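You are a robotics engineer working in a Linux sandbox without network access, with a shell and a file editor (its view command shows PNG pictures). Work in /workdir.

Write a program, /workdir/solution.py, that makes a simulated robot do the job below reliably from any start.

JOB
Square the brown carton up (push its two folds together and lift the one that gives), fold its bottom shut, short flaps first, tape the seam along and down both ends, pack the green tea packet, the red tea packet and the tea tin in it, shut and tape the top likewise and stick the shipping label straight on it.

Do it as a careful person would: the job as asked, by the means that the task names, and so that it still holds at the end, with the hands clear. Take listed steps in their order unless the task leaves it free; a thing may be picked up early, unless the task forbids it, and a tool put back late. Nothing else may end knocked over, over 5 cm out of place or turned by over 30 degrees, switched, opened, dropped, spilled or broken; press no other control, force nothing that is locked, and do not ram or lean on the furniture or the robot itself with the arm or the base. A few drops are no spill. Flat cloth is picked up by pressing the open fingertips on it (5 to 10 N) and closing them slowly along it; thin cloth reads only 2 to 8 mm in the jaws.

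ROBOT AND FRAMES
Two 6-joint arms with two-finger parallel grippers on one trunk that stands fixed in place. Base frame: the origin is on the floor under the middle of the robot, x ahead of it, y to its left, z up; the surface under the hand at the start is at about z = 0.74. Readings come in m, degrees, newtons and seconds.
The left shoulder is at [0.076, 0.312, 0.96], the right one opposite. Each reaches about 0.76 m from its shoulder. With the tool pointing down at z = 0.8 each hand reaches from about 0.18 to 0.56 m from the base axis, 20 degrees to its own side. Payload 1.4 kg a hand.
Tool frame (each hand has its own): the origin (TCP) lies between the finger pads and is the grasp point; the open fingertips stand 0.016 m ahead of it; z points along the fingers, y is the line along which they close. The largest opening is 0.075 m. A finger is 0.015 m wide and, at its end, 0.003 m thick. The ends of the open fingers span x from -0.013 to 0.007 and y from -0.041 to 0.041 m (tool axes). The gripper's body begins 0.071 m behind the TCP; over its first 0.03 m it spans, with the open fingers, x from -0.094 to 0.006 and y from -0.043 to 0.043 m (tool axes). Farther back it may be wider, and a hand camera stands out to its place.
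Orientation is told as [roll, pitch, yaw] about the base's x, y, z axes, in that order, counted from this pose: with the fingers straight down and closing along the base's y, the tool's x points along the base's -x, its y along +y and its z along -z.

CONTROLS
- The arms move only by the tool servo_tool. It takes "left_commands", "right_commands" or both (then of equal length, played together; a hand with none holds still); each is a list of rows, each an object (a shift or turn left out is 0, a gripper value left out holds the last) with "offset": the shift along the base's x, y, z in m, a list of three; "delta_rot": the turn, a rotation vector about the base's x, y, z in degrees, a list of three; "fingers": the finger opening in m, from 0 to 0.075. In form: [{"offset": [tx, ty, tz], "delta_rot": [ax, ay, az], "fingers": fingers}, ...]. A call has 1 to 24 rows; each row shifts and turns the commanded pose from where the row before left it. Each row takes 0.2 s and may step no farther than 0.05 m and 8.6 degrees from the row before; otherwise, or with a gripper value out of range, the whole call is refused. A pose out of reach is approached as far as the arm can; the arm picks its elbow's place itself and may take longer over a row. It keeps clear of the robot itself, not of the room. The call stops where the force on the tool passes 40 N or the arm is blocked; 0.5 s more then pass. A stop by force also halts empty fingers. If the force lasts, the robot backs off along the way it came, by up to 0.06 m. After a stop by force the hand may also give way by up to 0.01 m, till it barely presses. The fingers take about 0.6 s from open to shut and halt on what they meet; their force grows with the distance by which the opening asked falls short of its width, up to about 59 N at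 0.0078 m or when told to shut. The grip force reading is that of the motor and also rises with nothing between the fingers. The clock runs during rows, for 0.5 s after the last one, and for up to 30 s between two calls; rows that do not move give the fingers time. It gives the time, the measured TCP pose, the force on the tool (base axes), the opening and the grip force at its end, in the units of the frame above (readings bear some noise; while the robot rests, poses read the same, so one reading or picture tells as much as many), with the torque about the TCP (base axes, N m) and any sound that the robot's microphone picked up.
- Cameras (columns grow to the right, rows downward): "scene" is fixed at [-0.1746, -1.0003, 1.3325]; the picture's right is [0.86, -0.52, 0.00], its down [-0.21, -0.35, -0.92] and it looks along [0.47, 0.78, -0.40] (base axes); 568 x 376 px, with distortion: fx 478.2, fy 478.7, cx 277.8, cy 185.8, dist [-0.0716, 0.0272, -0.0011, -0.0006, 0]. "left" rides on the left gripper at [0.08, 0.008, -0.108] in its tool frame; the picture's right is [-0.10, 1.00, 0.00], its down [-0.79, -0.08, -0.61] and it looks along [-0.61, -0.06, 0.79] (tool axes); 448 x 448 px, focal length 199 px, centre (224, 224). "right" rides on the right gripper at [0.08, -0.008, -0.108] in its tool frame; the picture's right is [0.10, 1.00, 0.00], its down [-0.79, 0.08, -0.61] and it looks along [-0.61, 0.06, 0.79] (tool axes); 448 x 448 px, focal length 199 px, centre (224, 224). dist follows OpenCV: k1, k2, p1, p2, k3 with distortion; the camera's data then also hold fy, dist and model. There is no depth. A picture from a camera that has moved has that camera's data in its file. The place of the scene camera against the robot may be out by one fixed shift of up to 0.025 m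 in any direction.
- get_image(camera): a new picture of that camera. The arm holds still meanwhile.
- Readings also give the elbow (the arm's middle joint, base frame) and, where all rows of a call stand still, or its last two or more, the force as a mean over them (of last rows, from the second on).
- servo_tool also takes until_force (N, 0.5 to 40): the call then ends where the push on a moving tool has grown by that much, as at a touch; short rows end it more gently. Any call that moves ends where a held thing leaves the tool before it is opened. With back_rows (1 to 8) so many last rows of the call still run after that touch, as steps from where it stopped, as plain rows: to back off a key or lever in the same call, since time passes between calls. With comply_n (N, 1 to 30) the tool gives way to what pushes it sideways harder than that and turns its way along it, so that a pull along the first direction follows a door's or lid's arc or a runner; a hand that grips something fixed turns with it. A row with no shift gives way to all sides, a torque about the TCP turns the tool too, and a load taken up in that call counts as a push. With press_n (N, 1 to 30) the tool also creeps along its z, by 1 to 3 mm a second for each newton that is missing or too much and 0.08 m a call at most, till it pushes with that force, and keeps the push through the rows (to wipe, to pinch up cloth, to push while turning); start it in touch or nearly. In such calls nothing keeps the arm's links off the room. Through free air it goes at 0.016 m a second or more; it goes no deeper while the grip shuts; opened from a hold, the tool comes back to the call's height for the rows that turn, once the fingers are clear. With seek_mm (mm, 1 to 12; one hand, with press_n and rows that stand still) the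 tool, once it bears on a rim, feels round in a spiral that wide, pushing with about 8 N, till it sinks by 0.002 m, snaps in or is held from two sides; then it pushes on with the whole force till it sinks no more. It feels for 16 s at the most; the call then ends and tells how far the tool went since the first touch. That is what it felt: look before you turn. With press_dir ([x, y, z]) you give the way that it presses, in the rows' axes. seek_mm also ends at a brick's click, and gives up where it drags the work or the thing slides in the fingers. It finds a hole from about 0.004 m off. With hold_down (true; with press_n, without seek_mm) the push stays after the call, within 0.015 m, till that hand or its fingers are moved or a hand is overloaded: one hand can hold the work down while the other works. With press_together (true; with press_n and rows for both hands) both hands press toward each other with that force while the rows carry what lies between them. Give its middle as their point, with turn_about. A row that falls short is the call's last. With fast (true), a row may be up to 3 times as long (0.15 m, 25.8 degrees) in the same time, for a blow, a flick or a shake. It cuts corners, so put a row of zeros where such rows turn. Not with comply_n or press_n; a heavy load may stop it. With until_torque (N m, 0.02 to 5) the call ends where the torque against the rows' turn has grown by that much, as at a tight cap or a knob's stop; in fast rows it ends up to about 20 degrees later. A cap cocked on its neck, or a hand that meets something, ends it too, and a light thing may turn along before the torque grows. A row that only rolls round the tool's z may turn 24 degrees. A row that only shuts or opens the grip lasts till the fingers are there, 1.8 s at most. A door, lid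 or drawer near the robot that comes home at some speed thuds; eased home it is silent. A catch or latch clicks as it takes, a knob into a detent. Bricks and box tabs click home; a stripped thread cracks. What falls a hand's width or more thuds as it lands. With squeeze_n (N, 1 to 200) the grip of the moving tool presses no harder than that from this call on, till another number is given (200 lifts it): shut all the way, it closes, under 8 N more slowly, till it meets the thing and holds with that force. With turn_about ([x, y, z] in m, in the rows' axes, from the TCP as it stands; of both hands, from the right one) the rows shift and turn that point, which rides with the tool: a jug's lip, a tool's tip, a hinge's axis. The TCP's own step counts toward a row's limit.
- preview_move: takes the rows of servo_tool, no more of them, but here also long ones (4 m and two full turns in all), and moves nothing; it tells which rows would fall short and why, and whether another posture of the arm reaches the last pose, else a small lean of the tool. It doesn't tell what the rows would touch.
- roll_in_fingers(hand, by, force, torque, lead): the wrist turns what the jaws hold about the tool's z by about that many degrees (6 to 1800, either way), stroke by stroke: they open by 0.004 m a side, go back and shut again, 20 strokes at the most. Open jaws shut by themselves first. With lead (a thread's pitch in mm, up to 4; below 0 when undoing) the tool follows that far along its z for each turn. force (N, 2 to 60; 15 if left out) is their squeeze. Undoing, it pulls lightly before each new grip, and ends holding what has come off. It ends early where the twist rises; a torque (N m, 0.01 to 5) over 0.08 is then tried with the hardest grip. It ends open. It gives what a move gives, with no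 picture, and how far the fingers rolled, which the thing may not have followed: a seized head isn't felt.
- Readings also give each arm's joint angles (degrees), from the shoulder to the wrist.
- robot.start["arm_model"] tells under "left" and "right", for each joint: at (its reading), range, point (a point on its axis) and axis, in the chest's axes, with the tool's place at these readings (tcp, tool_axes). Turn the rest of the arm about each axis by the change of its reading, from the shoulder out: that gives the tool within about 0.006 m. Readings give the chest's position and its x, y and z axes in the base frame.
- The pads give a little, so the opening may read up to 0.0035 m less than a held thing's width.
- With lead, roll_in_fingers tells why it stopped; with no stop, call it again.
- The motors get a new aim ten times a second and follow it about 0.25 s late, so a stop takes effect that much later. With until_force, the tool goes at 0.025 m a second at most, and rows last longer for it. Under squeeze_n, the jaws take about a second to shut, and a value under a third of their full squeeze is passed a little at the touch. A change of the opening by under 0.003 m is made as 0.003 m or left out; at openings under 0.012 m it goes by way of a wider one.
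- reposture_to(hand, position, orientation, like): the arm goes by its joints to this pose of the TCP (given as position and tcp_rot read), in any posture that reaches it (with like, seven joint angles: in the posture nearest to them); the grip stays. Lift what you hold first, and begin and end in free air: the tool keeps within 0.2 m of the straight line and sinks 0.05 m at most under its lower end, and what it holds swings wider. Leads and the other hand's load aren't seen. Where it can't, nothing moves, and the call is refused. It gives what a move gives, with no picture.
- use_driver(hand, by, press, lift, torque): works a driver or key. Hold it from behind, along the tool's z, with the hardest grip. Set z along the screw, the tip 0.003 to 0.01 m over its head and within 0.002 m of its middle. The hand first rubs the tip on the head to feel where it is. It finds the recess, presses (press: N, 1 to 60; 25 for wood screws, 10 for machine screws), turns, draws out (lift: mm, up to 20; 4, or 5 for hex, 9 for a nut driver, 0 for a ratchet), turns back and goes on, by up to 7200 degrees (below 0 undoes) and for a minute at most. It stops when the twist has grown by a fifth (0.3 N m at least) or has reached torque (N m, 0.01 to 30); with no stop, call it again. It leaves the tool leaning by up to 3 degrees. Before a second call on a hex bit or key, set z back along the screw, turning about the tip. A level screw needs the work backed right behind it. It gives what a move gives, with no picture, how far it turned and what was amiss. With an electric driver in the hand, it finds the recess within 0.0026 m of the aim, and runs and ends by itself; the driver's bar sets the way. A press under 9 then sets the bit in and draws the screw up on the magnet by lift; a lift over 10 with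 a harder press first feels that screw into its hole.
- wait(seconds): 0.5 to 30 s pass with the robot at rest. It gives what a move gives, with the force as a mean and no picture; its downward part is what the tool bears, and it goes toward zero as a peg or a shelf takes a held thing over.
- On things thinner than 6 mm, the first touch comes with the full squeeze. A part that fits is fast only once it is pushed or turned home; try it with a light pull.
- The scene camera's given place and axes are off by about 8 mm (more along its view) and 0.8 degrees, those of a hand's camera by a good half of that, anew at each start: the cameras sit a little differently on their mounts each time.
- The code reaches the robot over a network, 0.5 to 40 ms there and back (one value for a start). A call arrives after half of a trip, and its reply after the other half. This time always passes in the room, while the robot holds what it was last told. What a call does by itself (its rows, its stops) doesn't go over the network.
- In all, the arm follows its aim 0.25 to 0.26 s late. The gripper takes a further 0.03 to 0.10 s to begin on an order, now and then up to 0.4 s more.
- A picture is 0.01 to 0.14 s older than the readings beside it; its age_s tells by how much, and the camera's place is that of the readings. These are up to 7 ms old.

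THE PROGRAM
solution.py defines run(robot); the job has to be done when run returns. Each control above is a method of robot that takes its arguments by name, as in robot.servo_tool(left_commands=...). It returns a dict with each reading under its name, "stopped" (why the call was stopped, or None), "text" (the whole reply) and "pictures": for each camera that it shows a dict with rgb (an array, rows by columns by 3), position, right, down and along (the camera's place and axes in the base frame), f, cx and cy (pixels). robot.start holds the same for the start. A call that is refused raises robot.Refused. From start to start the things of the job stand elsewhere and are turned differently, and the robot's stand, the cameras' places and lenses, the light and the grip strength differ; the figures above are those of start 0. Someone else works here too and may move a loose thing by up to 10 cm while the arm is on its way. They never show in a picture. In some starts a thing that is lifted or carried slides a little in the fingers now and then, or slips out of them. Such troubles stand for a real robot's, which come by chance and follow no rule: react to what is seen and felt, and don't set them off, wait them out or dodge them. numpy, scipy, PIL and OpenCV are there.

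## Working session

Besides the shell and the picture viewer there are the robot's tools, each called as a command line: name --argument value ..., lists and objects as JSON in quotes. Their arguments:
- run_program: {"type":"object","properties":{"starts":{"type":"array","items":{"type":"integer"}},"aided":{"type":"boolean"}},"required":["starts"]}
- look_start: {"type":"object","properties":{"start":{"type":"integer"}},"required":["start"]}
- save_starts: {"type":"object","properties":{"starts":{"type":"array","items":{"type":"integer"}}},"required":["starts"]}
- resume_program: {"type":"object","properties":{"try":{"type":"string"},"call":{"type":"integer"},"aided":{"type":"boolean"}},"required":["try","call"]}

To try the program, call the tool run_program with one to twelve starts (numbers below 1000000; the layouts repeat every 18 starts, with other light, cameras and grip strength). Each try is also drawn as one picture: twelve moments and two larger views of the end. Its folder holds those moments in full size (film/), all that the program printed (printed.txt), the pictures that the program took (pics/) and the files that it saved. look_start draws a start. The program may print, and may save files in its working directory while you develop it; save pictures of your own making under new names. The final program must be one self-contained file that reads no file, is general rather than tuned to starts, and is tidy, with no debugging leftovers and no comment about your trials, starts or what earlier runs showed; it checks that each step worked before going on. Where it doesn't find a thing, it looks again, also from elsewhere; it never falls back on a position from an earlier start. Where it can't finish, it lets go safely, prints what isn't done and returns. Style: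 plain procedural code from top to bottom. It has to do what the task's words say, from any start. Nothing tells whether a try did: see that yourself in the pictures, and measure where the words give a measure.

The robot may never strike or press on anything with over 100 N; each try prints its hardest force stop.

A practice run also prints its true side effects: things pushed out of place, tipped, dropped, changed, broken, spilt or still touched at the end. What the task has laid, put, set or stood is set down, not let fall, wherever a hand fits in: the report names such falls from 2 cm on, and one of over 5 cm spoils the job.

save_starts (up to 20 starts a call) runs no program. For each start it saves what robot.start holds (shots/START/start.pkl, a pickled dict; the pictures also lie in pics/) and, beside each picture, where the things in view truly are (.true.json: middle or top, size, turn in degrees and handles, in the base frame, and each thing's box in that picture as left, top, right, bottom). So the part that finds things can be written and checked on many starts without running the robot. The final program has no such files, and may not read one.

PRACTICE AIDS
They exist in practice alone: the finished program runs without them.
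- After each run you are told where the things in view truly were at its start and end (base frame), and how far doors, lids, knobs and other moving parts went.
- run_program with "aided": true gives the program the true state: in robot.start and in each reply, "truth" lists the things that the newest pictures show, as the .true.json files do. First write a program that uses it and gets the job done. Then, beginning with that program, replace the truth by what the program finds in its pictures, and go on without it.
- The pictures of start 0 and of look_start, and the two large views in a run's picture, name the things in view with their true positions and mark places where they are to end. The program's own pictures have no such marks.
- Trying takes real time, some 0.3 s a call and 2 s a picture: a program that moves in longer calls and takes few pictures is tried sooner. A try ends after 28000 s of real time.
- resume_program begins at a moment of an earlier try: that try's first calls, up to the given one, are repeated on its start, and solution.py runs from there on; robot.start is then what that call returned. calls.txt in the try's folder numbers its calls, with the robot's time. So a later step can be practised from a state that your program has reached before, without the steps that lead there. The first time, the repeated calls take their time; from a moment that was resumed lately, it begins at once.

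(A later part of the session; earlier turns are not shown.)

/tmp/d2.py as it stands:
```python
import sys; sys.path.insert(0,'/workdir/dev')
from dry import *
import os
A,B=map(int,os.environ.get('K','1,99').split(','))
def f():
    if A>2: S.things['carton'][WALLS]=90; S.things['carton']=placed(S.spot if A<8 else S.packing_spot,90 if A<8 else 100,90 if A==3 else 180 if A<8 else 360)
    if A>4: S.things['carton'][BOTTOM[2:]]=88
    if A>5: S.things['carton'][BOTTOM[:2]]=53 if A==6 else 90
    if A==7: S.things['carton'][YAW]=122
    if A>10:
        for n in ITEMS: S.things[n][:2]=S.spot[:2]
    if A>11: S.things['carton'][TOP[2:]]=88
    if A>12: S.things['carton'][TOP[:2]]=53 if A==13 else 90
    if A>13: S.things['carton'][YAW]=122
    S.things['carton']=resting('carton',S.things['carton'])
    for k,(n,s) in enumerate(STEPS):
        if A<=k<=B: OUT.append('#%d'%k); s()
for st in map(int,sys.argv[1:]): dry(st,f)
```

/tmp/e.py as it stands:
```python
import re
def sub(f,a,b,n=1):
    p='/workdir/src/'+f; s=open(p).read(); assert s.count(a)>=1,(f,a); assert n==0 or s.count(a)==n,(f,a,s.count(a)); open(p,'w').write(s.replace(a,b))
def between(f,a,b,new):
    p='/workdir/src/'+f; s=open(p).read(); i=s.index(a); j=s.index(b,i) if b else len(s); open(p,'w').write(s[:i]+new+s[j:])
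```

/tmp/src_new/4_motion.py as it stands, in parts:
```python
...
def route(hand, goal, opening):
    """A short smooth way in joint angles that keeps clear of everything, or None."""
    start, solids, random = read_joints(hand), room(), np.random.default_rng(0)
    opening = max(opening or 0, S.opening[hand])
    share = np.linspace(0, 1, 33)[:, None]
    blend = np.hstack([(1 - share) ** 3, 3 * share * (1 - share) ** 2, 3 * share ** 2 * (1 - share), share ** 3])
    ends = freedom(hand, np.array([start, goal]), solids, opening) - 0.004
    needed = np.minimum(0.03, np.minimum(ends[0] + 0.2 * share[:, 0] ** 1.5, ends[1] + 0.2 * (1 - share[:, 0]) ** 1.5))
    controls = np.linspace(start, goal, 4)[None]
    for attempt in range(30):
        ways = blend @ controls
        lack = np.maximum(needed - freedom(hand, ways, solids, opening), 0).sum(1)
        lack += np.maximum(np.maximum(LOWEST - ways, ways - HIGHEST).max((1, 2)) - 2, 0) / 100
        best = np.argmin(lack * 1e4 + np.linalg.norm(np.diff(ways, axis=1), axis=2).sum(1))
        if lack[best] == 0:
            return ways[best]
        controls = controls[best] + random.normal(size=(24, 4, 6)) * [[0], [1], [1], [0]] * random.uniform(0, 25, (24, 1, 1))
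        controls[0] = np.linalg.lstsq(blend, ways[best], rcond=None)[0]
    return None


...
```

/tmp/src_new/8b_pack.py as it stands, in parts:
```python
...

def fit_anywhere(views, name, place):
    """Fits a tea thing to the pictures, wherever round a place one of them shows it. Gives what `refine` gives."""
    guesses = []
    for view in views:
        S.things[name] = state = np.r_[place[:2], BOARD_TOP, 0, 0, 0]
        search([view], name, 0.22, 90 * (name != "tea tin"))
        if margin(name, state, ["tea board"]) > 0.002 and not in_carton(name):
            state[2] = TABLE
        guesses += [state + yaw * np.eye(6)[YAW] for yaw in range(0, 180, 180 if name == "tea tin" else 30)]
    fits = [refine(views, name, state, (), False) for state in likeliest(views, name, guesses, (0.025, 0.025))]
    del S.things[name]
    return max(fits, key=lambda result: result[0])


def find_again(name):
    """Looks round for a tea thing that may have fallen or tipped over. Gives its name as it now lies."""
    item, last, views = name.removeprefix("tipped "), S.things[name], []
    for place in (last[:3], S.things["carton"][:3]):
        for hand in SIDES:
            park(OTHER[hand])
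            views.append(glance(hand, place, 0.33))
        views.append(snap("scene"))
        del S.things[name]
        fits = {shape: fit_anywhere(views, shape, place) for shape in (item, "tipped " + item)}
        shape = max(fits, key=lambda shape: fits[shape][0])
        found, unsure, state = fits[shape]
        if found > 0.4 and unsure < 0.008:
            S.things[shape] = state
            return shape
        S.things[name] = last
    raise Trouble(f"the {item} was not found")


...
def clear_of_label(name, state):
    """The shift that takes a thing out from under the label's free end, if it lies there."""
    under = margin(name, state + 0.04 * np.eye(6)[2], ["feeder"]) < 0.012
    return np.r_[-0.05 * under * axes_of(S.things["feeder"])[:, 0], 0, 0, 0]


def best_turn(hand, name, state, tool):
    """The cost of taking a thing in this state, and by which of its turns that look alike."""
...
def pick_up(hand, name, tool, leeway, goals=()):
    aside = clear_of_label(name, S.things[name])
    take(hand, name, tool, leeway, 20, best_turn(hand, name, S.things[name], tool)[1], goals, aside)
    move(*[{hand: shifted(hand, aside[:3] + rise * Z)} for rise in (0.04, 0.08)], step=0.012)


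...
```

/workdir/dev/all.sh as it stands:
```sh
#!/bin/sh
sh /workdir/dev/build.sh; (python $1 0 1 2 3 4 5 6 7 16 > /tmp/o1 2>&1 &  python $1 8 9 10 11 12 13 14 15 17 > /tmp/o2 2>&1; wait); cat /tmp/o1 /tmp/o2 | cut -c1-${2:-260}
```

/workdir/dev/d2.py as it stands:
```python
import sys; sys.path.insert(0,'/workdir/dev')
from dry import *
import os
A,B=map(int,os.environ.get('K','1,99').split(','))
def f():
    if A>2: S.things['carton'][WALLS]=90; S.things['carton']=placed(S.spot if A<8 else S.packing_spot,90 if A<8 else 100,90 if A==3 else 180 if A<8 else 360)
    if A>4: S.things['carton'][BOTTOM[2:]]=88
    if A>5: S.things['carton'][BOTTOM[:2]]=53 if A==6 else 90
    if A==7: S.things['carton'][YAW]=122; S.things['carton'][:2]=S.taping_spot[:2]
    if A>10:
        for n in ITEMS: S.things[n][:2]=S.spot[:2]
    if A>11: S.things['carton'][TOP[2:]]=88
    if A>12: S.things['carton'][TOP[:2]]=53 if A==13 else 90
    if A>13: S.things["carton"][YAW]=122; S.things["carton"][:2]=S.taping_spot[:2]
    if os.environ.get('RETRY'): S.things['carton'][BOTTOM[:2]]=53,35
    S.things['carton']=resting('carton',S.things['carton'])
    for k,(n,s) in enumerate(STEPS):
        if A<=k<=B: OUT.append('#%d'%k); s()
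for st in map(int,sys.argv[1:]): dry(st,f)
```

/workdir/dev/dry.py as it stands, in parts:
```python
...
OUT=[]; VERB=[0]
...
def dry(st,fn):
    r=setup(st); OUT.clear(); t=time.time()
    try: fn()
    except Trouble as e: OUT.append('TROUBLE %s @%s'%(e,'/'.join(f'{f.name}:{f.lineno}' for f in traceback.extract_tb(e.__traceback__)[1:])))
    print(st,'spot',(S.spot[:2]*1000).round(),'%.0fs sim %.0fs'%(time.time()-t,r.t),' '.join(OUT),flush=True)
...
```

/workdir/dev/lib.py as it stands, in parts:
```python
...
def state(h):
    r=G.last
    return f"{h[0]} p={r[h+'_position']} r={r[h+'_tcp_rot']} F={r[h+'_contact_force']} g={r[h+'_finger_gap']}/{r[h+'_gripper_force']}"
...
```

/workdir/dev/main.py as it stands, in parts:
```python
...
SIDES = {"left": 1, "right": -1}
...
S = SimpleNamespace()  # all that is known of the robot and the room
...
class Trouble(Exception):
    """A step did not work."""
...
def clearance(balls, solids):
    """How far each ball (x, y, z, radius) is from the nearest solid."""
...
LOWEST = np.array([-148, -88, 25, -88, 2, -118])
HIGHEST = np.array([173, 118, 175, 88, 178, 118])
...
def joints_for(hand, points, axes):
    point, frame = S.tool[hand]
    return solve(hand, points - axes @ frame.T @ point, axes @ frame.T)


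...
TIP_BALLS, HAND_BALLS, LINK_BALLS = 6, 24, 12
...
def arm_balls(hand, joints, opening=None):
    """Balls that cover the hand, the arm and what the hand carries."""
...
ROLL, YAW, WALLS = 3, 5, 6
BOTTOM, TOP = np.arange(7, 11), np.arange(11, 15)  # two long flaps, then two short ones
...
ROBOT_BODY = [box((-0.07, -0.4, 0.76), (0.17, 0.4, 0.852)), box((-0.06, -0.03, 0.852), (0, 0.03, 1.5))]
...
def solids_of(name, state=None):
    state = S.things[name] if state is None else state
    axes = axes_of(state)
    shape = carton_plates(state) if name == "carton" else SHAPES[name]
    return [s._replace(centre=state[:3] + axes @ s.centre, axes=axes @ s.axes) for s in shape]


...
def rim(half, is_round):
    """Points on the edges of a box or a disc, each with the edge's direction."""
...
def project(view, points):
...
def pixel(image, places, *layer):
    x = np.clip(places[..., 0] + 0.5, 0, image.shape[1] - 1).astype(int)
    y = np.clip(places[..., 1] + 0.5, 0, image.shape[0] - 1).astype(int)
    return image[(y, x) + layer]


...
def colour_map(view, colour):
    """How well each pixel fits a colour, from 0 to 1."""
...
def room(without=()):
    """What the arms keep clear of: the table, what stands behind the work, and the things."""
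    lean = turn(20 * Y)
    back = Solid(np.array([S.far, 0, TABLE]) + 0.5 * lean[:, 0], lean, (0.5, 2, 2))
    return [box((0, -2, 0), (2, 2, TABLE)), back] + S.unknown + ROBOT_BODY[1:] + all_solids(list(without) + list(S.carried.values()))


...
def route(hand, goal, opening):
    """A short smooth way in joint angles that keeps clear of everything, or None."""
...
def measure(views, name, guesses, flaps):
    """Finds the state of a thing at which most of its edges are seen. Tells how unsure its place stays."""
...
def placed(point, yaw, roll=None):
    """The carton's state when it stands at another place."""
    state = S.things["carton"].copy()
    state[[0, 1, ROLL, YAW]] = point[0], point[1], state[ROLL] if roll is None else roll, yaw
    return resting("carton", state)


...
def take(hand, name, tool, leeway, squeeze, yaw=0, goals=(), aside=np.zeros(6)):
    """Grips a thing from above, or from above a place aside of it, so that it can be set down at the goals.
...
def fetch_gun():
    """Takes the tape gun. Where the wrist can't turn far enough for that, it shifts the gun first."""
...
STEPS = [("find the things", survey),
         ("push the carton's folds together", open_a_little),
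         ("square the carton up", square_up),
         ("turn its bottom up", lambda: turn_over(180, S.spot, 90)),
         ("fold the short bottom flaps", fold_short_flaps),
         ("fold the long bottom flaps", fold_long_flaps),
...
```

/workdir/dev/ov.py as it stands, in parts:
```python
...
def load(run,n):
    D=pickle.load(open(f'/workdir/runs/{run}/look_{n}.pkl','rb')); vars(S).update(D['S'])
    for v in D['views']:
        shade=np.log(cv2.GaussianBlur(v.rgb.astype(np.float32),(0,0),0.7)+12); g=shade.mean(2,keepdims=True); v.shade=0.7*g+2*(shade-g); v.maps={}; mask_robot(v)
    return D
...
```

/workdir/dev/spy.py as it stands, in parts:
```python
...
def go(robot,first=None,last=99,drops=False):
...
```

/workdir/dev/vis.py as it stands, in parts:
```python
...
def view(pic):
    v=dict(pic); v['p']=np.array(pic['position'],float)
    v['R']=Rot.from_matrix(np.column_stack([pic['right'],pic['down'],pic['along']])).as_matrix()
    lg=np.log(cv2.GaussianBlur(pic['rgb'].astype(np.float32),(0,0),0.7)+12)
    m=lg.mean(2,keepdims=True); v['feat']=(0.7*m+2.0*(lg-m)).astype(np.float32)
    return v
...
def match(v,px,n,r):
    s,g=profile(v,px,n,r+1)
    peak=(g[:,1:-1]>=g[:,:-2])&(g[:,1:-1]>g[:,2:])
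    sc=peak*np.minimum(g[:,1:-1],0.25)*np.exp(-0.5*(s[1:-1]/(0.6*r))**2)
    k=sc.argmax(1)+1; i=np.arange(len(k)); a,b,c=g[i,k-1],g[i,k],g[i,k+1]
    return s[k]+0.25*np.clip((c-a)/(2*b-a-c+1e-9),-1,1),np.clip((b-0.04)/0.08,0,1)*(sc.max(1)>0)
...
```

```bash
cd /workdir; cat runs/082_start130/printed.txt; grep -v " pic " runs/082_start130/log.txt | sed 's/\[[-0-9 na]*|[-0-9 na]*\]//g' | cut -c1-200 | tail -40; diff -r src src_080 | grep -c '^[<>]'; head -3 solution.py
```

```text
Could not tape the bottom: no free way for the arm.
Could not tape the bottom: no free way for the arm.
Could not tape the bottom: no free way for the arm.
[319 546s] seal/bring/carry/move l e=[-3  1 -1]/2 F=[2 1 1] g0 r e=[  4 -10   5]/2 F=[-1 -6  3] g0 (479 -300 871) r180 p3 y104.8 w87.5 
[320 547s] seal/bring/carry/move l e=[-4  3 -2]/1 F=[-4 11  1] g0 r e=[ 2 -9  2]/1 F=[ 1 -6  2] g0 (476 -299 869) r180 p2 y113.8 w87.5 
[321 548s] seal/bring/carry/move l e=[-3  6 -5]/1 F=[-6 11  1] g0 r e=[ 3 -7  4]/1 F=[ 0 -3  2] g0 (475 -298 870) r179 p2 y122.4 w87.5 
[322 549s] seal/bring/carry/move l e=[-2  6 -1]/1 F=[-4  6  3] g0 r e=[ 5 -6  5]/4 F=[ 1 -3  2] g0 (477 -298 868) r180 p1 y122.9 w87.5 
[323 551s] seal/bring/carry/move l e=[-2  3 -1]/1 F=[ 2 -4 -2] g0 r e=[-1 -3  7]/3 F=[-2  2  2] g0 (476 -298 866) r180 p-0 y122.6 w87.5 
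[324 552s] seal/bring/carry/move l e=[ 0 -3  4]/3 F=[ 0  0 -2] g0 r e=[-1 -1 14]/6 F=[0 1 1] g0 (476 -298 866) r180 p-0 y122.6 w87.5 
[325 553s] seal/bring/look/wait (476 -298 866) r180 p-0 y122.6 w87.5 
[328 553s] ##   look carton 0.7 slr 0.45 (481 -299 865) r180 p0 y122.2 w87.8  TRUE (476 -298 866) r180 p-0 y122.6 w87.5  cpu1
[329 555s] seal/fetch_gun/look/wait (476 -298 866) r180 p-0 y122.6 w87.5 
[330 555s] ##   look tape gun 2.8 s 0.65 (729 -753 778) r0 p0 y1.2 TRUE ? cpu0
[330 555s] ##   adapt 10.2 cpu0
[331 565s] n/take/approach/travel/park/follow l e=[ 2  1 -4]/1 F=[2 0 2] g0 (476 -298 866) r180 p-0 y122.6 w87.5 
[332 565s] n/take/approach/travel/park/follow l e=[-1  1 -4]/1 F=[ 2 -1  2] g0 (476 -298 866) r180 p-0 y122.6 w87.5 
[333 569s] n/take/approach/travel/park/follow l e=[-2  0 -5]/1 F=[ 0  0 -2] g0 (476 -298 866) r180 p-0 y122.6 w87.5 
[334 573s] n/take/approach/travel/park/follow l e=[-3  0 -5]/1 F=[2 0 2] g0 (476 -298 866) r180 p-0 y122.6 w87.5 
[334 573s] ## PRINT Could not tape the bottom: no free way for the arm.
[335 574s] seal/look/wait (476 -298 866) r180 p-0 y122.6 w87.5 
[337 574s] ##   look carton 1.4 sr 0.45 (481 -297 865) r180 p0 y122.5 w88.9  TRUE (476 -298 866) r180 p-0 y122.6 w87.5  cpu1
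[338 576s] seal/bring/look/wait (476 -298 866) r180 p-0 y122.6 w87.5 
[340 576s] ##   look carton 1.3 sr 0.50 (484 -294 865) r180 p0 y123.4 w89.4  TRUE (476 -298 866) r180 p-0 y122.6 w87.5  cpu1
[341 578s] seal/fetch_gun/look/wait (476 -298 866) r180 p-0 y122.6 w87.5 
[342 578s] ##   look tape gun 2.7 s 0.64 (728 -753 779) r0 p0 y1.0 TRUE (584 -704 777) y1.0 t0 h[ 491. -722.  777.] cpu0
[342 578s] ##   adapt 9.8 cpu0
[343 583s] n/take/approach/travel/park/follow l e=[-3  0 -2]/1 F=[ 0  0 -1] g0 (476 -298 866) r180 p-0 y122.6 w87.5 
[344 587s] n/take/approach/travel/park/follow l e=[-2 -1 -1]/1 F=[-1  0 -2] g0 (476 -298 866) r180 p-0 y122.6 w87.5 
[345 592s] n/take/approach/travel/park/follow l e=[-1 -1 -1]/1 F=[-3 -1 -4] g0 (476 -298 866) r180 p-0 y122.6 w87.5 
[345 592s] ## PRINT Could not tape the bottom: no free way for the arm.
[346 593s] seal/look/wait (476 -298 866) r180 p-0 y122.6 w87.5 
[348 593s] ##   look carton 1.4 sr 0.47 (482 -296 865) r180 p0 y123.2 w88.7  TRUE (476 -298 866) r180 p-0 y122.6 w87.5  cpu1
[349 595s] seal/bring/look/wait (476 -298 866) r180 p-0 y122.6 w87.5 
[351 595s] ##   look carton 1.3 sr 0.45 (485 -294 865) r180 p0 y123.8 w89.3  TRUE (476 -298 866) r180 p-0 y122.6 w87.5  cpu1
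[352 596s] seal/fetch_gun/look/wait (476 -298 866) r180 p-0 y122.6 w87.5 
[353 596s] ##   look tape gun 2.7 s 0.65 (726 -753 780) r0 p0 y1.0 TRUE (584 -704 777) y1.0 t0 h[ 491. -722.  777.] cpu0
[353 596s] ##   adapt 9.6 cpu0
[354 602s] n/take/approach/travel/park/follow l e=[0 0 1]/1 F=[1 1 2] g0 (476 -298 866) r180 p-0 y122.6 w87.5 
[355 606s] n/take/approach/travel/park/follow l e=[1 0 2]/1 F=[1 1 1] g0 (476 -298 866) r180 p-0 y122.6 w87.5 
[356 610s] n/take/approach/travel/park/follow l e=[1 1 3]/1 F=[2 0 3] g0 (476 -298 866) r180 p-0 y122.6 w87.5 
[356 610s] ## PRINT Could not tape the bottom: no free way for the arm.
[356 610s] ## FAILED
[357 610s] ## end (476 -298 866) r180 p-0 y122.6 w87.5 
134
import sys; sys.path.insert(0,'/workdir/dev')
import spy
def run(robot): spy.go(robot,last=6)
```

```bash
cd /workdir; cp dev/main_080.py solution.py; cat > dev/r82.py <<'E'
import sys; sys.path.insert(0,'/workdir/dev')
from ov import *
import main as M
D=load(sys.argv[1],int(sys.argv[2]))
measure(D['views'],*D['a'])
M.read_joints=lambda h:S.joints[h]
S.joints['left']=np.array([15,-25,105,60,90,0.])
print({h:S.joints[h].round() for h in SIDES})
sol=room()
def expl(j,op=None):
    b=arm_balls('right',j,op); o=[]
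    for nm,so in {**{n:solids_of(n) for n in S.things},'room':room(list(S.things)),'plinth':ROBOT_BODY[:1]}.items():
        g=clearance(b if nm!='plinth' else b[:-LINK_BALLS],so)
        if g.min()<0.03:o.append('%s %.0f b%d'%(nm,g.min()*1000,g.argmin()))
    return o
print('start',expl(S.joints['right']),expl(S.joints['right'],0.056))
class E(Exception): pass
def tr(m):
    a=m['right']; g,sp=joints_for('right',*a[:2]); print('goal',g.round(),sp,expl(g,a.opening)); w=route('right',g,a.opening); print('route',w is not None); raise E
M.travel=tr; M.look=lambda *a,**k:True
try: fetch_gun()
except E: pass
E
python dev/r82.py 082_start130 330; python dev/r82.py 081_start130 330
```

```text
{'left': array([ 15., -25., 105.,  60.,  90.,   0.]), 'right': array([-34.,  65.,  31.,  75., 168., -22.])}
start [] []
goal [-49.  70.  33.  43. 125. -36.] 7.639311433879378 []
route True
{'left': array([ 15., -25., 105.,  60.,  90.,   0.]), 'right': array([-34.,  65.,  31.,  75., 168., -21.])}
start [] []
goal [-49.  70.  33.  43. 125. -37.] 7.557413984163368 []
route True
```

```bash
cd /workdir; python - <<'E'
import sys; sys.path.insert(0,'dev')
from ov import *
for r in ('082_start130','081_start130'):
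    D=load(r,328)
    for v in D['views']:
        if v.camera=='right': print(r,{k:np.round(x,1) for k,x in vars(v).items() if 'joint' in k and not isinstance(x,dict)},{k:{h:np.round(j,1) for h,j in x.items()} for k,x in vars(v).items() if 'joint' in k and isinstance(x,dict)})
E
```

```text
082_start130 {'joints': array([-34.2,  71. ,  19.4,  84.6, 168.4, -25. ])} {}
081_start130 {'joints': array([-34.2,  67.9,  26.1,  80.5, 168.2, -23.2])} {}
```

```bash
cd /workdir; python - <<'E'
import sys; sys.path.insert(0,'/workdir/dev')
from e import *
sub('4_motion.py',"""    controls = np.linspace(start, goal, 4)[None]
""","""    lowest, highest = np.minimum(LOWEST - 2, start - 0.1), np.maximum(HIGHEST + 2, start + 0.1)
    controls = np.linspace(start, goal, 4)[None]
""")
sub('4_motion.py',"np.maximum(np.maximum(LOWEST - ways, ways - HIGHEST).max((1, 2)) - 2, 0) / 100","np.maximum(np.maximum(lowest - ways, ways - highest).max((1, 2)), 0) / 100")
E
sh dev/build.sh; cat > solution.py <<'E'
import sys; sys.path.insert(0,'/workdir/dev')
import spy
def run(robot): spy.go(robot,last=6)
E
sed -n 1,175p src/3_vision.py; cat dev/fa.py
```

```text
# ---------------------------------------------------------------- pictures

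def camera_pose(view, calibration):
    errors = calibration[SLOTS[view.camera]]
    if view.camera == "scene":
        return view.given[0] + errors[:3], turn(errors[3:]) @ view.given[1]
    _, tcp, axes = arm(view.camera, view.joints, errors)
    place, frame = S.mount[view.camera]
    return tcp + axes @ (place + errors[11:14]), axes @ turn(errors[14:]) @ frame


def place_camera(view):
    """Sets a picture's eye and axes from the calibration and the picture's own small error."""
    eye, axes = camera_pose(view, S.calibration)
    view.eye, view.axes = eye + view.error[:3], turn(view.error[3:]) @ axes


def camera_slopes(view):
    """How the camera's place and turn change with the calibration."""
    eye, axes = camera_pose(view, S.calibration)
    slopes = np.zeros((6, 40))
    for k in range(40)[SLOTS[view.camera]]:
        moved, turned = camera_pose(view, S.calibration + 1e-4 * np.eye(40)[k])
        slopes[:, k] = np.r_[moved - eye, turn_between(axes, turned)] / 1e-4
    return slopes


def project(view, points):
    local = (points - view.eye) @ view.axes
    depth = np.maximum(local[..., 2], 0.01)
    x, y, lens = local[..., 0] / depth, local[..., 1] / depth, view.lens
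    if lens.get("dist") is not None:
        k1, k2, p1, p2, k3 = lens["dist"]
        square = np.minimum(x * x + y * y, 2)
        scale = 1 + square * (k1 + square * (k2 + square * k3))
        x, y = (x * scale + 2 * p1 * x * y + p2 * (square + 2 * x * x), y * scale + p1 * (square + 2 * y * y) + 2 * p2 * x * y)
    return np.stack([lens["f"] * x + lens["cx"] - 0.5, lens.get("fy", lens["f"]) * y + lens["cy"] - 0.5], -1)


def pixel(image, places, *layer):
    x = np.clip(places[..., 0] + 0.5, 0, image.shape[1] - 1).astype(int)
    y = np.clip(places[..., 1] + 0.5, 0, image.shape[0] - 1).astype(int)
    return image[(y, x) + layer]


def mask_robot(view):
    """Marks the part of a picture that shows neither arm."""
    free = np.zeros(view.rgb.shape[:2], np.uint8)
    free[4:-4, 4:-4] = 1
    for hand, (joints, opening) in view.arms.items():
        if hand == view.camera:
            _, tcp, axes = arm(hand, joints)
            finger = np.array([(0.009, -0.002, 0.019), (0.009, 0.006, 0.019), (-0.011, -0.002, 0.019), (0.012, 0.026, -0.052),
                               (0.012, 0.026, -0.07), (0.012, -0.002, -0.07), (-0.07, -0.002, -0.07)]) + opening / 2 * Y
            for side in (-1, 1):
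                cv2.fillConvexPoly(free, cv2.convexHull(project(view, tcp + finger * [1, side, 1] @ axes.T).astype(np.int32)), 0)
            continue
        balls = arm_balls(hand, joints, opening)
        balls = np.vstack([balls[:HAND_BALLS], balls[-LINK_BALLS:], [np.r_[FEET[hand] - k * Z, 0.05] for k in (-0.03, 0.02, 0.08)]])
        for ball, place in zip(balls, project(view, balls[:, :3])):
            depth = (ball[:3] - view.eye) @ view.axes[:, 2]
            if depth > 0.04:
                cv2.circle(free, (int(place[0]), int(place[1])), int(view.lens["f"] * (ball[3] + 0.006) / depth), 0, -1)
    view.free = free > 0


def make_view(camera, picture):
    rgb = picture["rgb"] if camera == "scene" else picture["rgb"][:290]
    shade = np.log(cv2.GaussianBlur(rgb.astype(np.float32), (0, 0), 0.7) + 12)
    grey = shade.mean(2, keepdims=True)
    axes = Rotation.from_matrix(np.array([picture[k] for k in ("right", "down", "along")]).T).as_matrix()
    view = SimpleNamespace(camera=camera, rgb=rgb, lens=picture, given=(np.array(picture["position"]), axes),
                           shade=0.7 * grey + 2 * (shade - grey), error=np.zeros(6), maps={},
                           arms={hand: (read_joints(hand), S.reply[hand + "_finger_gap"]) for hand in SIDES})
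    if camera != "scene":
        tcp, tool = reading(camera)
        place, frame = S.mount.setdefault(camera, (tool.T @ (view.given[0] - tcp), tool.T @ axes))
        view.joints = solve(camera, view.given[0] - axes @ frame.T @ place, axes @ frame.T, NOMINAL)[0]
    place_camera(view)
    mask_robot(view)
    return view


def snap(camera):
    return make_view(camera, S.robot.get_image(camera=camera)["pictures"][camera])


def in_field(hand, points):
    """Whether a hand's camera points at one of these points."""
    eye, axes = camera_pose(SimpleNamespace(camera=hand, joints=read_joints(hand)), S.calibration)
    x, y, z = ((points - eye) @ axes).T
    return np.any((np.abs(x) < 1.2 * z) & (y > -1.2 * z) & (y < 0.4 * z))


def ramp(value, low, high):
    return np.clip((value - low) / (high - low), 0, 1)


def colour_map(view, colour):
    """How well each pixel fits a colour, from 0 to 1."""
    if colour not in view.maps:
        hue, depth, light = cv2.split(cv2.cvtColor(cv2.blur(view.rgb.astype(np.float32) / 255, (3, 3)), cv2.COLOR_RGB2HSV))
        if colour == "black":
            fits = ramp(light, 0.45, 0.3) * ramp(depth, 0.6, 0.45)
        elif colour == "white":
            fits = ramp(light, 0.45, 0.65) * ramp(depth, 0.25, 0.15)
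        else:
            middle, width, least = {"card": (32, 12, 0.3), "tape": (30, 12, 0.6), "yellow": (53, 10, 0.42),
                                    "red": (0, 14, 0.35), "green": (130, 35, 0.3)}[colour]
            fits = ramp(np.abs(wrap(hue - middle)), width + 4, width - 4) * ramp(depth, least - 0.08, least + 0.08) * ramp(light, 0.1, 0.2)
            if colour in ("red", "green"):  # the white print on the packets counts too
                fits = np.maximum(fits, binary_fill_holes(fits > 0.3) & (fits <= 0.3))
        view.maps[colour] = fits.astype(np.float16)
    return view.maps[colour]


def edge_map(view, blur):
    """How near each pixel is to an edge, from 0 to 255, for eight directions of the edge."""
    if blur not in view.maps:
        across, down = (cv2.Sobel(view.shade, cv2.CV_32F, k, 1 - k, scale=0.25) for k in (1, 0))
        rise = [np.linalg.norm(swing(down, -across, 22.5 * k), axis=2).astype(np.float32) for k in range(8)]
        reach = np.ones((int(blur) // 2 * 2 + 1,) * 2, np.uint8)
        edges = [(255 * ramp(rise[k] - 2 * rise[k - 4], 0.03, 0.13)).astype(np.uint8) for k in range(8)]
        view.maps[blur] = np.dstack([cv2.GaussianBlur(cv2.dilate(edge, reach), (0, 0), blur / 2) for edge in edges])
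    return view.maps[blur]


def normals(view, points, directions):
    places = project(view, points)
    return places, unit((project(view, points + 0.001 * directions) - places)[..., ::-1] * [-1, 1] + 1e-9)


def edge_steps(view, places, normal, reach):
    """The picture's contrast along each normal, at every half pixel within reach."""
    steps = np.arange(-reach - 1, reach + 1.1, 0.5)
    line = places[:, None] + steps[:, None] * normal[:, None]
    shade = sum(cv2.remap(view.shade, (line + k * normal[:, None, ::-1] * [1, -1]).astype(np.float32), None,
                          cv2.INTER_LINEAR, borderMode=cv2.BORDER_REPLICATE) for k in (-1.5, 0, 1.5)) / 3
    return steps[2:-2], np.linalg.norm(shade[:, 4:] - shade[:, :-4], axis=2)


def match_edges(view, points, directions, reach):
    """The pixels from each point to the picture's edge, their weights, and pixels per m moved."""
    places, normal = normals(view, points, directions)
    steps, contrast = edge_steps(view, places, normal, reach + 1)
    before, middle, after = contrast[:, :-2], contrast[:, 1:-1], contrast[:, 2:]
    merit = (middle >= before) * (middle > after) * np.minimum(middle, 0.25) * np.exp(-1.4 * (steps[1:-1] / reach) ** 2)
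    best = np.arange(len(points)), merit.argmax(1)
    miss = steps[1:-1][best[1]] + np.clip((after - before)[best] / ((2 * middle - before - after)[best] + 1e-9), -1, 1) / 4
    weight = ramp(middle[best], 0.04, 0.12) * (merit[best] > 0) / (1 + (miss / (0.35 * reach)) ** 2)
    slopes = np.stack([((project(view, points + 1e-4 * axis) - places) * normal).sum(1) / 1e-4 for axis in EYE], 1)
    return miss, weight, slopes


def in_sight(view, points, solids):
    sight = pixel(view.free, project(view, points))
    sight[sight] = ~hidden(view.eye, points[sight], solids + ROBOT_BODY)
    return sight


# ---------------------------------------------------------------- finding things

def features(view, solids, blockers, most=120):
    """The edge points that a picture should show, and points inside the solids by colour."""
    points, directions = outline(solids)
    shown = np.flatnonzero(~hidden(view.eye, points, solids + blockers))
    shown = shown[::len(shown) // most + 1]
    patches = {}
    for s in solids:
        if s.colour:
            inner = s.centre + (rim(s.half, s.round)[:, :3] * 0.75) @ s.axes.T
            patches[s.colour] = np.vstack([patches.get(s.colour, inner[:0]), inner[~hidden(view.eye, inner, blockers + [b for b in solids if b.colour != s.colour])]])
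    return points[shown], directions[shown], {colour: p[::len(p) * 3 // most + 1] for colour, p in patches.items() if len(p)}


"""find_again on pickled looks: fa.py run:look ..."""
import sys,time; sys.path.insert(0,'/workdir/dev')
from ov import *
import main as M
M.park=lambda h:None
_r=M.refine; LOG=[]
def r2(views,name,*a):
    r=_r(views,name,*a); LOG.append('%s %.2f/%.1f %s'%('T' if 'tipped' in name else 'U',r[0],r[1]*1000,spy.fmt(r[2]))); return r
M.refine=r2
for a in sys.argv[1:]:
    D=load(*a.split(':')); V=D['views']; name=D['a'][0]; LOG.clear(); t=time.time()
    hv=[v for v in V if v.camera!='scene'] or V
    M.glance=lambda h,*a: hv[0] if h=='left' else hv[-1]; M.snap=lambda c:V[0]
    S.things[name][:2]+=[0.07,-0.05]
    try: res=M.find_again(name)
    except Trouble as e: res=e
    print(a,name,'->',res,'|',' | '.join([max([l for l in LOG if l[0]==c],key=lambda l:l[2:6]) for c in 'UT']),'%.0fs'%(time.time()-t))
```

resume_program --try "081_start130" --call 302 --aided true

```text
start 130: the program ran to its end; ended at 745 s after 161 calls; force stops 0; side effects: none; picture: runs/083_start130/film.png
truly, at the start (base frame, m): tea packet middle [0.468, 0.041, 0.768], turned -87.0 degrees; brown carton inside top [0.496, -0.276, 0.818], turned -103.0 degrees; tea packet middle [0.476, -0.121, 0.768], turned -87.0 degrees; tea tin middle [0.472, -0.04, 0.768], turned -87.0 degrees; shipping label middle [0.642, -0.032, 0.823], turned -87.0 degrees; brown carton left bottom flap middle [0.463, -0.238, 0.748], turned to 0.0 degrees (shut 90.0, open 0.0); brown carton front bottom flap middle [0.453, -0.266, 0.742], turned to 0.0 degrees (shut 90.0, open 0.0); brown carton back bottom flap middle [0.42, -0.413, 0.751], turned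 to 0.0 degrees (shut 90.0, open 0.0); brown carton left wall middle [0.546, -0.257, 0.748], turned to 2.0 degrees (shut 90.0, open 0.0); brown carton right bottom flap middle [0.417, -0.443, 0.744], turned to -0.0 degrees (shut 90.0, open 0.0); brown carton back wall middle [0.506, -0.432, 0.751], turned to 178.0 degrees (shut 90.0, open 0.0); tea towel middle [0.579, 0.196, 0.768], its own corners [[0.587, 0.295, 0.749], [0.687, 0.252, 0.745], [0.643, 0.196, 0.775], [0.463, 0.204, 0.745]], 17% lying open; washing tub middle [0.596, 0.215, 0.77], turned -90.0 degrees; brown carton right wall middle [0.5, -0.462, 0.744], turned to 2.0 degrees (shut 90.0, open 0.0); brown carton left top flap middle [0.629, -0.275, 0.748], turned to 0.0 degrees (shut 90.0, open 0.0); brown carton front top flap middle [0.626, -0.305, 0.742], turned to 0.0 degrees (shut 90.0, open 0.0)
truly, at the end (base frame, m): brown carton middle [0.425, -0.349, 0.866], turned -52.0 degrees; tea packet middle [0.468, 0.041, 0.768], turned -87.0 degrees; brown carton inside top [0.485, -0.302, 0.911], turned -52.0 degrees; tea packet middle [0.48, -0.118, 0.768], turned -87.0 degrees; tea tin middle [0.472, -0.04, 0.768], turned -87.0 degrees; shipping label middle [0.642, -0.032, 0.823], turned -87.0 degrees; brown carton front bottom flap middle [0.455, -0.325, 0.917], turned to 90.2 degrees (shut 90.0, open 0.0); brown carton left bottom flap middle [0.444, -0.251, 0.913], turned to 89.9 degrees (shut 90.0, open 0.0); brown carton right bottom flap middle [0.531, -0.357, 0.913], turned to 89.9 degrees (shut 90.0, open 0.0); brown carton left wall middle [0.422, -0.22, 0.866], turned to 87.7 degrees (shut 90.0, open 0.0); brown carton back bottom flap middle [0.519, -0.282, 0.917], turned to 90.0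 degrees (shut 90.0, open 0.0); brown carton right wall middle [0.553, -0.388, 0.866], turned to 87.7 degrees (shut 90.0, open 0.0); brown carton back wall middle [0.55, -0.259, 0.866], turned to 92.3 degrees (shut 90.0, open 0.0); brown carton front top flap middle [0.426, -0.348, 0.778], turned to 1.1 degrees (shut 90.0, open 0.0); brown carton left top flap middle [0.422, -0.22, 0.782], turned to -0.0 degrees (shut 90.0, open 0.0); brown carton right top flap middle [0.553, -0.388, 0.782], turned to 0.0 degrees (shut 90.0, open 0.0)
truly, parts that move: brown carton left bottom flap turns from 90 (shut) to 0 (open) degrees: 0 at the start, 0 to 90 on the way, 89.9 at the end; brown carton front bottom flap turns from 90 (shut) to 0 (open) degrees: 0 at the start, 0 to 90.3 on the way, 90.2 at the end; brown carton back bottom flap turns from 90 (shut) to 0 (open) degrees: 0 at the start, 0 to 90.3 on the way, 90 at the end; brown carton left wall turns from 90 (shut) to 0 (open) degrees: 2 at the start, 2 to 87.7 on the way, 87.7 at the end; brown carton right bottom flap turns from 90 (shut) to 0 (open) degrees: -0 at the start, -0 to 90 on the way, 89.9 at the end; brown carton back wall turns from 90 (shut) to 0 (open) degrees: 178 at the start, 92.3 to 178 on the way, 92.3 at the end; brown carton right wall turns from 90 (shut) to 0 (open) degrees: 2 at the start, 2 to 87.7 on the way, 87.7 at the end; brown carton left top flap turns from 90 (shut) to 0 (open) degrees: 0 at the start, 0 to 0 on the way, -0 at the end
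```

```bash
cd /workdir; cp dev/main_080.py solution.py; cat runs/083_start130/printed.txt; python dev/gt.py 083_start130; grep -v " pic " runs/083_start130/log.txt | sed 's/\[[-0-9 na]*|[-0-9 na]*\]//g; s/ h\[.*//; s/seal\/tape_seam\///' | cut -c1-150 | awk '/grip tape gun/{f=1} f' | sed -n '1,9p;34,56p'
```

```text
083_start130
1 tilt 66 place -177 h -13 side 1 lean -2 cp0 e=[5 3 2]/1 F=[ 6 -6 -3]
2 tilt 67 place -176 h -16 side 2 lean -1 cp2 e=[0 9 2]/2 F=[ 1 -4 -6]
3 tilt 67 place -175 h 1 side 2 lean -1 cp4 e=[-5 12  1]/2 F=[ 1 -2 -7]
4 tilt 65 place -175 h 21 side -1 lean 0 cp4 e=[-9 10  0]/1 F=[ 0 -2 -6]
5 tilt 61 place -177 h 41 side -3 lean 0 cp1 e=[-6  1 -2]/1 F=[ 5 -6 -1]
6 tilt 63 place -180 h 55 side -1 lean -0 cp-0 e=[ 3 -9  2]/3 F=[-5  4 -8]
7 tilt 62 place -165 h 51 side -2 lean 0 cp0 e=[-1 -5 -3]/1 F=[ 4 -3  1]
8 tilt 57 place -128 h 57 side 1 lean -1 cp0 e=[-4  9 -4]/2 F=[ 2 -2  4]
9 tilt 55 place -110 h 59 side -0 lean -1 cp0 e=[ 2 -1 -4]/0 F=[ 3 -2  4]
10 tilt 55 place -78 h 59 side -0 lean -0 cp0 e=[-1  0 -5]/0 F=[ 2 -2  4]
    snap
[392 641s] ##   grip tape gun [192.  33.  59.] (555 -465 955) r81 p65 y-65.4 TRUE (551 -450 1105) y-65.0 t87
[393 644s] move l e=[ -5   5 -10]/3 F=[ 4 -7  0] g74 (475 -300 866) r180 p-0 y123.1 w87.5  (551 -450 1106) y-65.0 t87
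[394 645s] settle/move l e=[ 1 -1 -1]/1 F=[ 5 -8  1] g74 (475 -300 866) r180 p-0 y123.1 w87.5  (551 -450 1106) y-65.0 t87
[395 645s] settle/move l e=[ 1 -1  0]/1 F=[ 2 -3 -2] g74 (475 -300 866) r180 p-0 y123.1 w87.5  (551 -450 1106) y-65.0 t87
[396 646s] settle/move l e=[ 1 -1  3]/1 F=[ 4 -7  1] g74 (475 -300 866) r180 p-0 y123.1 w87.5  (551 -450 1106) y-65.0 t87
[397 647s] move l e=[ 0 -1  4]/1 F=[ 1 -3  6] g74 (476 -300 866) r180 p-0 y123.0 w87.5  (551 -450 1106) y-65.0 t87
[398 648s] move l e=[ 2 -6 10]/2 F=[-1  1 10] g74 (476 -300 866) r180 p-0 y123.0 w87.4  (551 -450 1106) y-64.0 t87
[399 649s] move l e=[ 0 -1  2]/0 F=[ 1 -3 14] g74 (476 -300 866) r180 p-0 y123.0 w87.4  (551 -450 1106) y-64.0 t87
[400 651s] move r e=[-26   9 -10]/5 F=[ 5 -5 -2] g22 (476 -300 866) r180 p-0 y123.0 w87.4  (564 -455 998) y-159.0 t88
[420 683s] roll_tape/move r e=[-2 12 -5]/2 F=[2 0 4] g22 (475 -300 866) r180 p0 y123.0 w87.7  (459 -270 1080) y-53.0 t92
[421 684s] ##   HEARD rip
[421 684s] roll_tape/move r e=[-1  6 -5]/1 F=[3 1 4] g22 (475 -300 866) r180 p0 y123.0 w87.7  (429 -225 1076) y-55.0 t91
[422 686s] ##   HEARD rip
[422 686s] roll_tape/move r e=[-2  4 -5]/1 F=[1 1 4] g22 (475 -300 866) r180 p0 y123.0 w87.7  (397 -180 1067) y-55.0 t91
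[423 687s] ##   HEARD rip
[423 687s] roll_tape/move r e=[-2 -1 -5]/0 F=[1 0 4] g22 (475 -300 866) r180 p0 y123.0 w87.7  (377 -152 1059) y-57.0 t91
[424 688s] roll_tape/move r e=[ -6   8 -15]/2 F=[-1  0 -2] g22 (475 -300 866) r180 p0 y123.0 w87.7  (365 -130 1047) y-56.0 t90
[425 689s] roll_tape/move r e=[ -4  -6 -12]/2 F=[ 0  0 -2] g22 (475 -300 866) r180 p0 y123.0 w87.7  (358 -124 1038) y-57.0 t89
[426 690s] roll_over_edge/move r e=[ -2 -10  -9]/2 F=[ 0  1 -1] g22 (475 -300 866) r180 p-0 y123.0 w87.7  (356 -122 1024) y-57.0 t89
[427 690s] ##   HEARD rip
[427 690s] roll_tape/move r e=[-2 -9 -9]/1 F=[-2  7 -3] g22 (476 -300 866) r180 p-0 y123.0 w87.7  (357 -124 1021) y-57.0 t90
[428 692s] roll_tape/move r e=[  0 -13  -1]/2 F=[-2  4 -2] g22 (480 -301 866) r180 p0 y125.0 w87.7  (359 -127 1019) y-57.0 t90
[429 692s] roll_tape/move r e=[ 6 -6 -1]/0 F=[-2  7 -4] g22 (483 -302 866) r180 p0 y126.2 w87.7  (366 -129 1021) y-55.0 t90
[430 693s] roll_tape/move r e=[ 5 -3  0]/1 F=[-2  8 -4] g22 (484 -302 867) r180 p0 y126.5 w87.7  (367 -130 1022) y-55.0 t91
[431 694s] ##   HEARD rip
[431 694s] roll_tape/move r e=[ 1 -6 -4]/2 F=[-3  4 -2] g22 (487 -303 866) r180 p0 y127.7 w87.7  (364 -129 1002) y-56.0 t89
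[432 695s] ##   HEARD rip
[432 695s] roll_tape/move r e=[ 2 -5  0]/0 F=[-3  3 -1] g22 (487 -304 866) r180 p0 y127.6 w87.7  (363 -127 994) y-56.0 t90
[433 696s] roll_tape/move r e=[ 3 -3  1]/0 F=[-6  4 -2] g22 (487 -304 866) r180 p0 y127.6 w87.7  (363 -127 989) y-56.0 t91
[434 697s] roll_tape/move r e=[ 6 -2  4]/1 F=[-4  5 -6] g22 (487 -304 866) r180 p0 y127.6 w87.7  (374 -140 1003) y-55.0 t91
[435 698s] roll_tape/move r e=[ 4 -4  0]/0 F=[-3  4 -7] g22 (487 -304 866) r180 p-0 y127.6 w87.7  (384 -155 1008) y-56.0 t90
[436 699s] ##   HEARD snap
```

```bash
cd /workdir; python - <<'E'
import sys; sys.path.insert(0,'/workdir/dev')
from e import *
sub('8b_pack.py','''def fit_anywhere(''','''def plausible(views, name, state):
    """Whether a tea thing in this state would be on the table, and a picture shows its colour there."""
    solid = solids_of(name, state)[0]
    points = solid.centre + 0.7 * rim(solid.half, solid.round)[:, :3] @ solid.axes.T
    shares = [pixel(colour_map(view, solid.colour) * view.free, project(view, points)).mean() for view in views]
    return S.near - 0.05 < state[0] < S.far + 0.05 and max(shares) > 0.4


def fit_anywhere(''')
sub('8b_pack.py','''    del S.things[name]
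    return max(fits, key=lambda result: result[0])
''','''    del S.things[name]
    return max([(found * plausible(views, name, state), unsure, state) for found, unsure, state in fits], key=lambda result: result[0])
''')
sub('8b_pack.py','for place in (last[:3], S.things["carton"][:3]):','for place in (last[:3], S.things["carton"][:3], S.things["tea board"][:3]):')
sub('8b_pack.py','''    aside = clear_of_label(name, S.things[name])
    take(hand, name, tool, leeway, 20, best_turn(hand, name, S.things[name], tool)[1], goals, aside)
''','''    (cost, yaw), aside = best_turn(hand, name, S.things[name], tool), clear_of_label(name, S.things[name])
    if cost > 200:
        raise Trouble(f"the {name} is out of reach")
    take(hand, name, tool, leeway, 20, yaw, goals, aside)
''')
E
sh dev/build.sh
cat > dev/pl.py <<'E'
import sys,re,glob; sys.path.insert(0,'/workdir/dev')
from ov import *
for f in sorted(glob.glob('/workdir/runs/081_*/notes.txt')):
    r=f.split('/')[3]
    for l in open(f):
        m=re.match(r'\[(\d+) .*FOUND (.*?) \((-?\d+) (-?\d+) (-?\d+)\) r\S+ p\S+ y(\S+) TRUE (.{0,22})',l)
        if not m: continue
        D=load(r,'any'+m[1]); st=np.array([int(m[3])/1e3,int(m[4])/1e3,int(m[5])/1e3,0,0,float(m[6])]); so=solids_of(m[2],st)[0]
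        pts=so.centre+0.7*rim(so.half,so.round)[:,:3]@so.axes.T
        print(r[9:],m[2],m.group(3,4),m[7],plausible(D['views'],m[2],st),'%.2f'%max(pixel(colour_map(v,so.colour)*v.free,project(v,pts)).mean() for v in D['views']))
E
cat > dev/d8.py <<'E'
import sys; sys.path.insert(0,'/workdir/dev')
from dry import *
_pu=M.pick_up
def pu(hand,name,tool,*a):
    OUT.append('%s%.0f'%(hand[0],M.best_turn(hand,name,S.things[name],tool)[0])); return _pu(hand,name,tool,*a)
M.pick_up=pu
def f():
    S.things['carton'][WALLS]=90; S.things['carton'][BOTTOM]=90; S.things['carton']=placed(S.packing_spot,100,360)
    for k in (8,9,10): STEPS[k][1]()
for st in map(int,sys.argv[1:]): dry(st,f)
E
timeout 60 python dev/pl.py; timeout 170 sh dev/all.sh dev/d8.py 900 | grep -o "^[0-9]* \| [lr][0-9]\+\|TROUBLE.*\|Error.*" | tr '\n' ' '
```

```text
126 green tea packet ('374', '111') (377 88 768) y-86.0 t0 True 0.59
126 green tea packet ('205', '-440') (369 93 768) y-89.0 t0 False 0.00
127 green tea packet ('341', '141') (338 145 768) y-68.0 t True 0.89
127 red tea packet ('360', '-21') (361 -16 768) y-92.0 t True 1.00
127 tipped red tea packet ('355', '-1') (353 5 774) y178.0 t90 True 0.99
127 tea tin ('266', '-32') (269 -29 766) y-75.0 t True 0.50
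129 tipped green tea packet ('315', '169') (321 166 774) y-116.0  True 0.83
129 red tea packet ('338', '-7') (342 -8 768) y-57.0 t0 True 0.99
129 tea tin ('345', '-6') (351 -8 768) y-114.0 t True 0.78
131 green tea packet ('377', '224') (373 221 768) y-69.0 t True 0.98
131 tipped red tea packet ('364', '80') (359 78 774) y176.0 t9 True 1.00
131 tipped tea tin ('371', '178') (367 178 773) y-172.0  True 0.80
132 green tea packet ('322', '94') (332 94 768) y-68.0 t0 True 0.98
132 red tea packet ('332', '-67') (341 -66 768) y-66.0 t True 0.99
132 tea tin ('312', '10') (320 11 768) y-72.0 t0 True 0.85
133 green tea packet ('291', '184') (290 186 768) y-86.0 t True 0.59
133 red tea packet ('280', '13') (281 14 768) y-83.0 t0 True 1.00
133 tipped tea tin ('146', '-263') (379 217 773) y124.0 t False 0.00
133 tea tin ('399', '-179') (379 217 773) y124.0 t False 0.00
134 green tea packet ('399', '231') (395 239 768) y-64.0 t True 0.95
134 green tea packet ('432', '5') (431 14 760) y-100.0 t True 0.66
134 red tea packet ('392', '91') (390 100 768) y-87.0 t True 0.99
134 tea tin ('407', '256') (403 265 768) y90.0 t1 True 0.89
134 tea tin ('412', '253') (408 262 768) y90.0 t1 True 0.89
136 tipped green tea packet ('351', '186') (359 188 774) y-2.0 t9 True 1.00
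136 red tea packet ('305', '23') (317 25 768) y-75.0 t0 True 1.00
136 red tea packet ('287', '-132') (301 -129 760) y-99.0  True 0.98
139 green tea packet ('301', '134') (296 135 768) y-87.0 t True 0.85
139 red tea packet ('297', '-18') (294 -17 768) y-86.0 t True 0.99
139 red tea packet ('269', '-111') (267 -109 760) y-100.0 True 0.96
139 tea tin ('317', '49') (313 50 768) y-85.0 t0 True 0.80
0   l0  r0  r0  r0 1   r0  r0  r0 2   l0  r0  r0  r0 3   r0  r0  r0 4   r0  r0  r0 5   l0  r0  r0  r0 6   r2  r0  r0 7   l0  r0  l0  r0  r0 16   l0  r0  r0  r0 8   l0  r0  r0  r0 9   l22  r0  l21  r0  l0  r0 10   l0  r0  l0  r0  r0 11   l0  r0  r0  r0 12   l1  r0  r2  r0 13   l0  r0  l0  r0  r0 14   l0  r0  r0  r0 15   l0  r0  l0  r0  r0 17   l2  r0  r12  r0 
```

```bash
cd /workdir; (timeout 100 python dev/d2.py 13 > /tmp/a1 2>&1 & timeout 100 python dev/d2.py 7 > /tmp/a2 2>&1; wait); cat /tmp/a1 /tmp/a2 | cut -c1-420; python -m pyflakes dev/main.py 2>/dev/null; cp dev/main.py dev/main_084.py; rm -rf src_084; cp -r src src_084; cp dev/main.py solution.py; grep -n "open(\|/workdir\|truth\|import" solution.py | grep -v "break_open\|def "
```

```text
13 spot [ 382. -191.] 61s sim 972s #1 #2 #3 #4 #5 #6 #7 #8 RELAY[347. -91. -10.] #9 RELAY[327. -91. -10.] #10 #11 #12 #13 carry:c4{} #14 #15 #16
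7 spot [ 370. -141.] 65s sim 977s #1 #2 #3 #4 #5 #6 #7 carry:c3{} #8 RELAY[392. -56. -10.] #9 RELAY[392. -56. -10.] #10 #11 #12 fold:c3{} #13 carry:c5{} #14 #15 #16
8:import re
9:from collections import namedtuple
10:from functools import lru_cache
11:from types import SimpleNamespace
13:import cv2
14:import numpy as np
15:from scipy.ndimage import binary_fill_holes
16:from scipy.spatial.transform import Rotation
```

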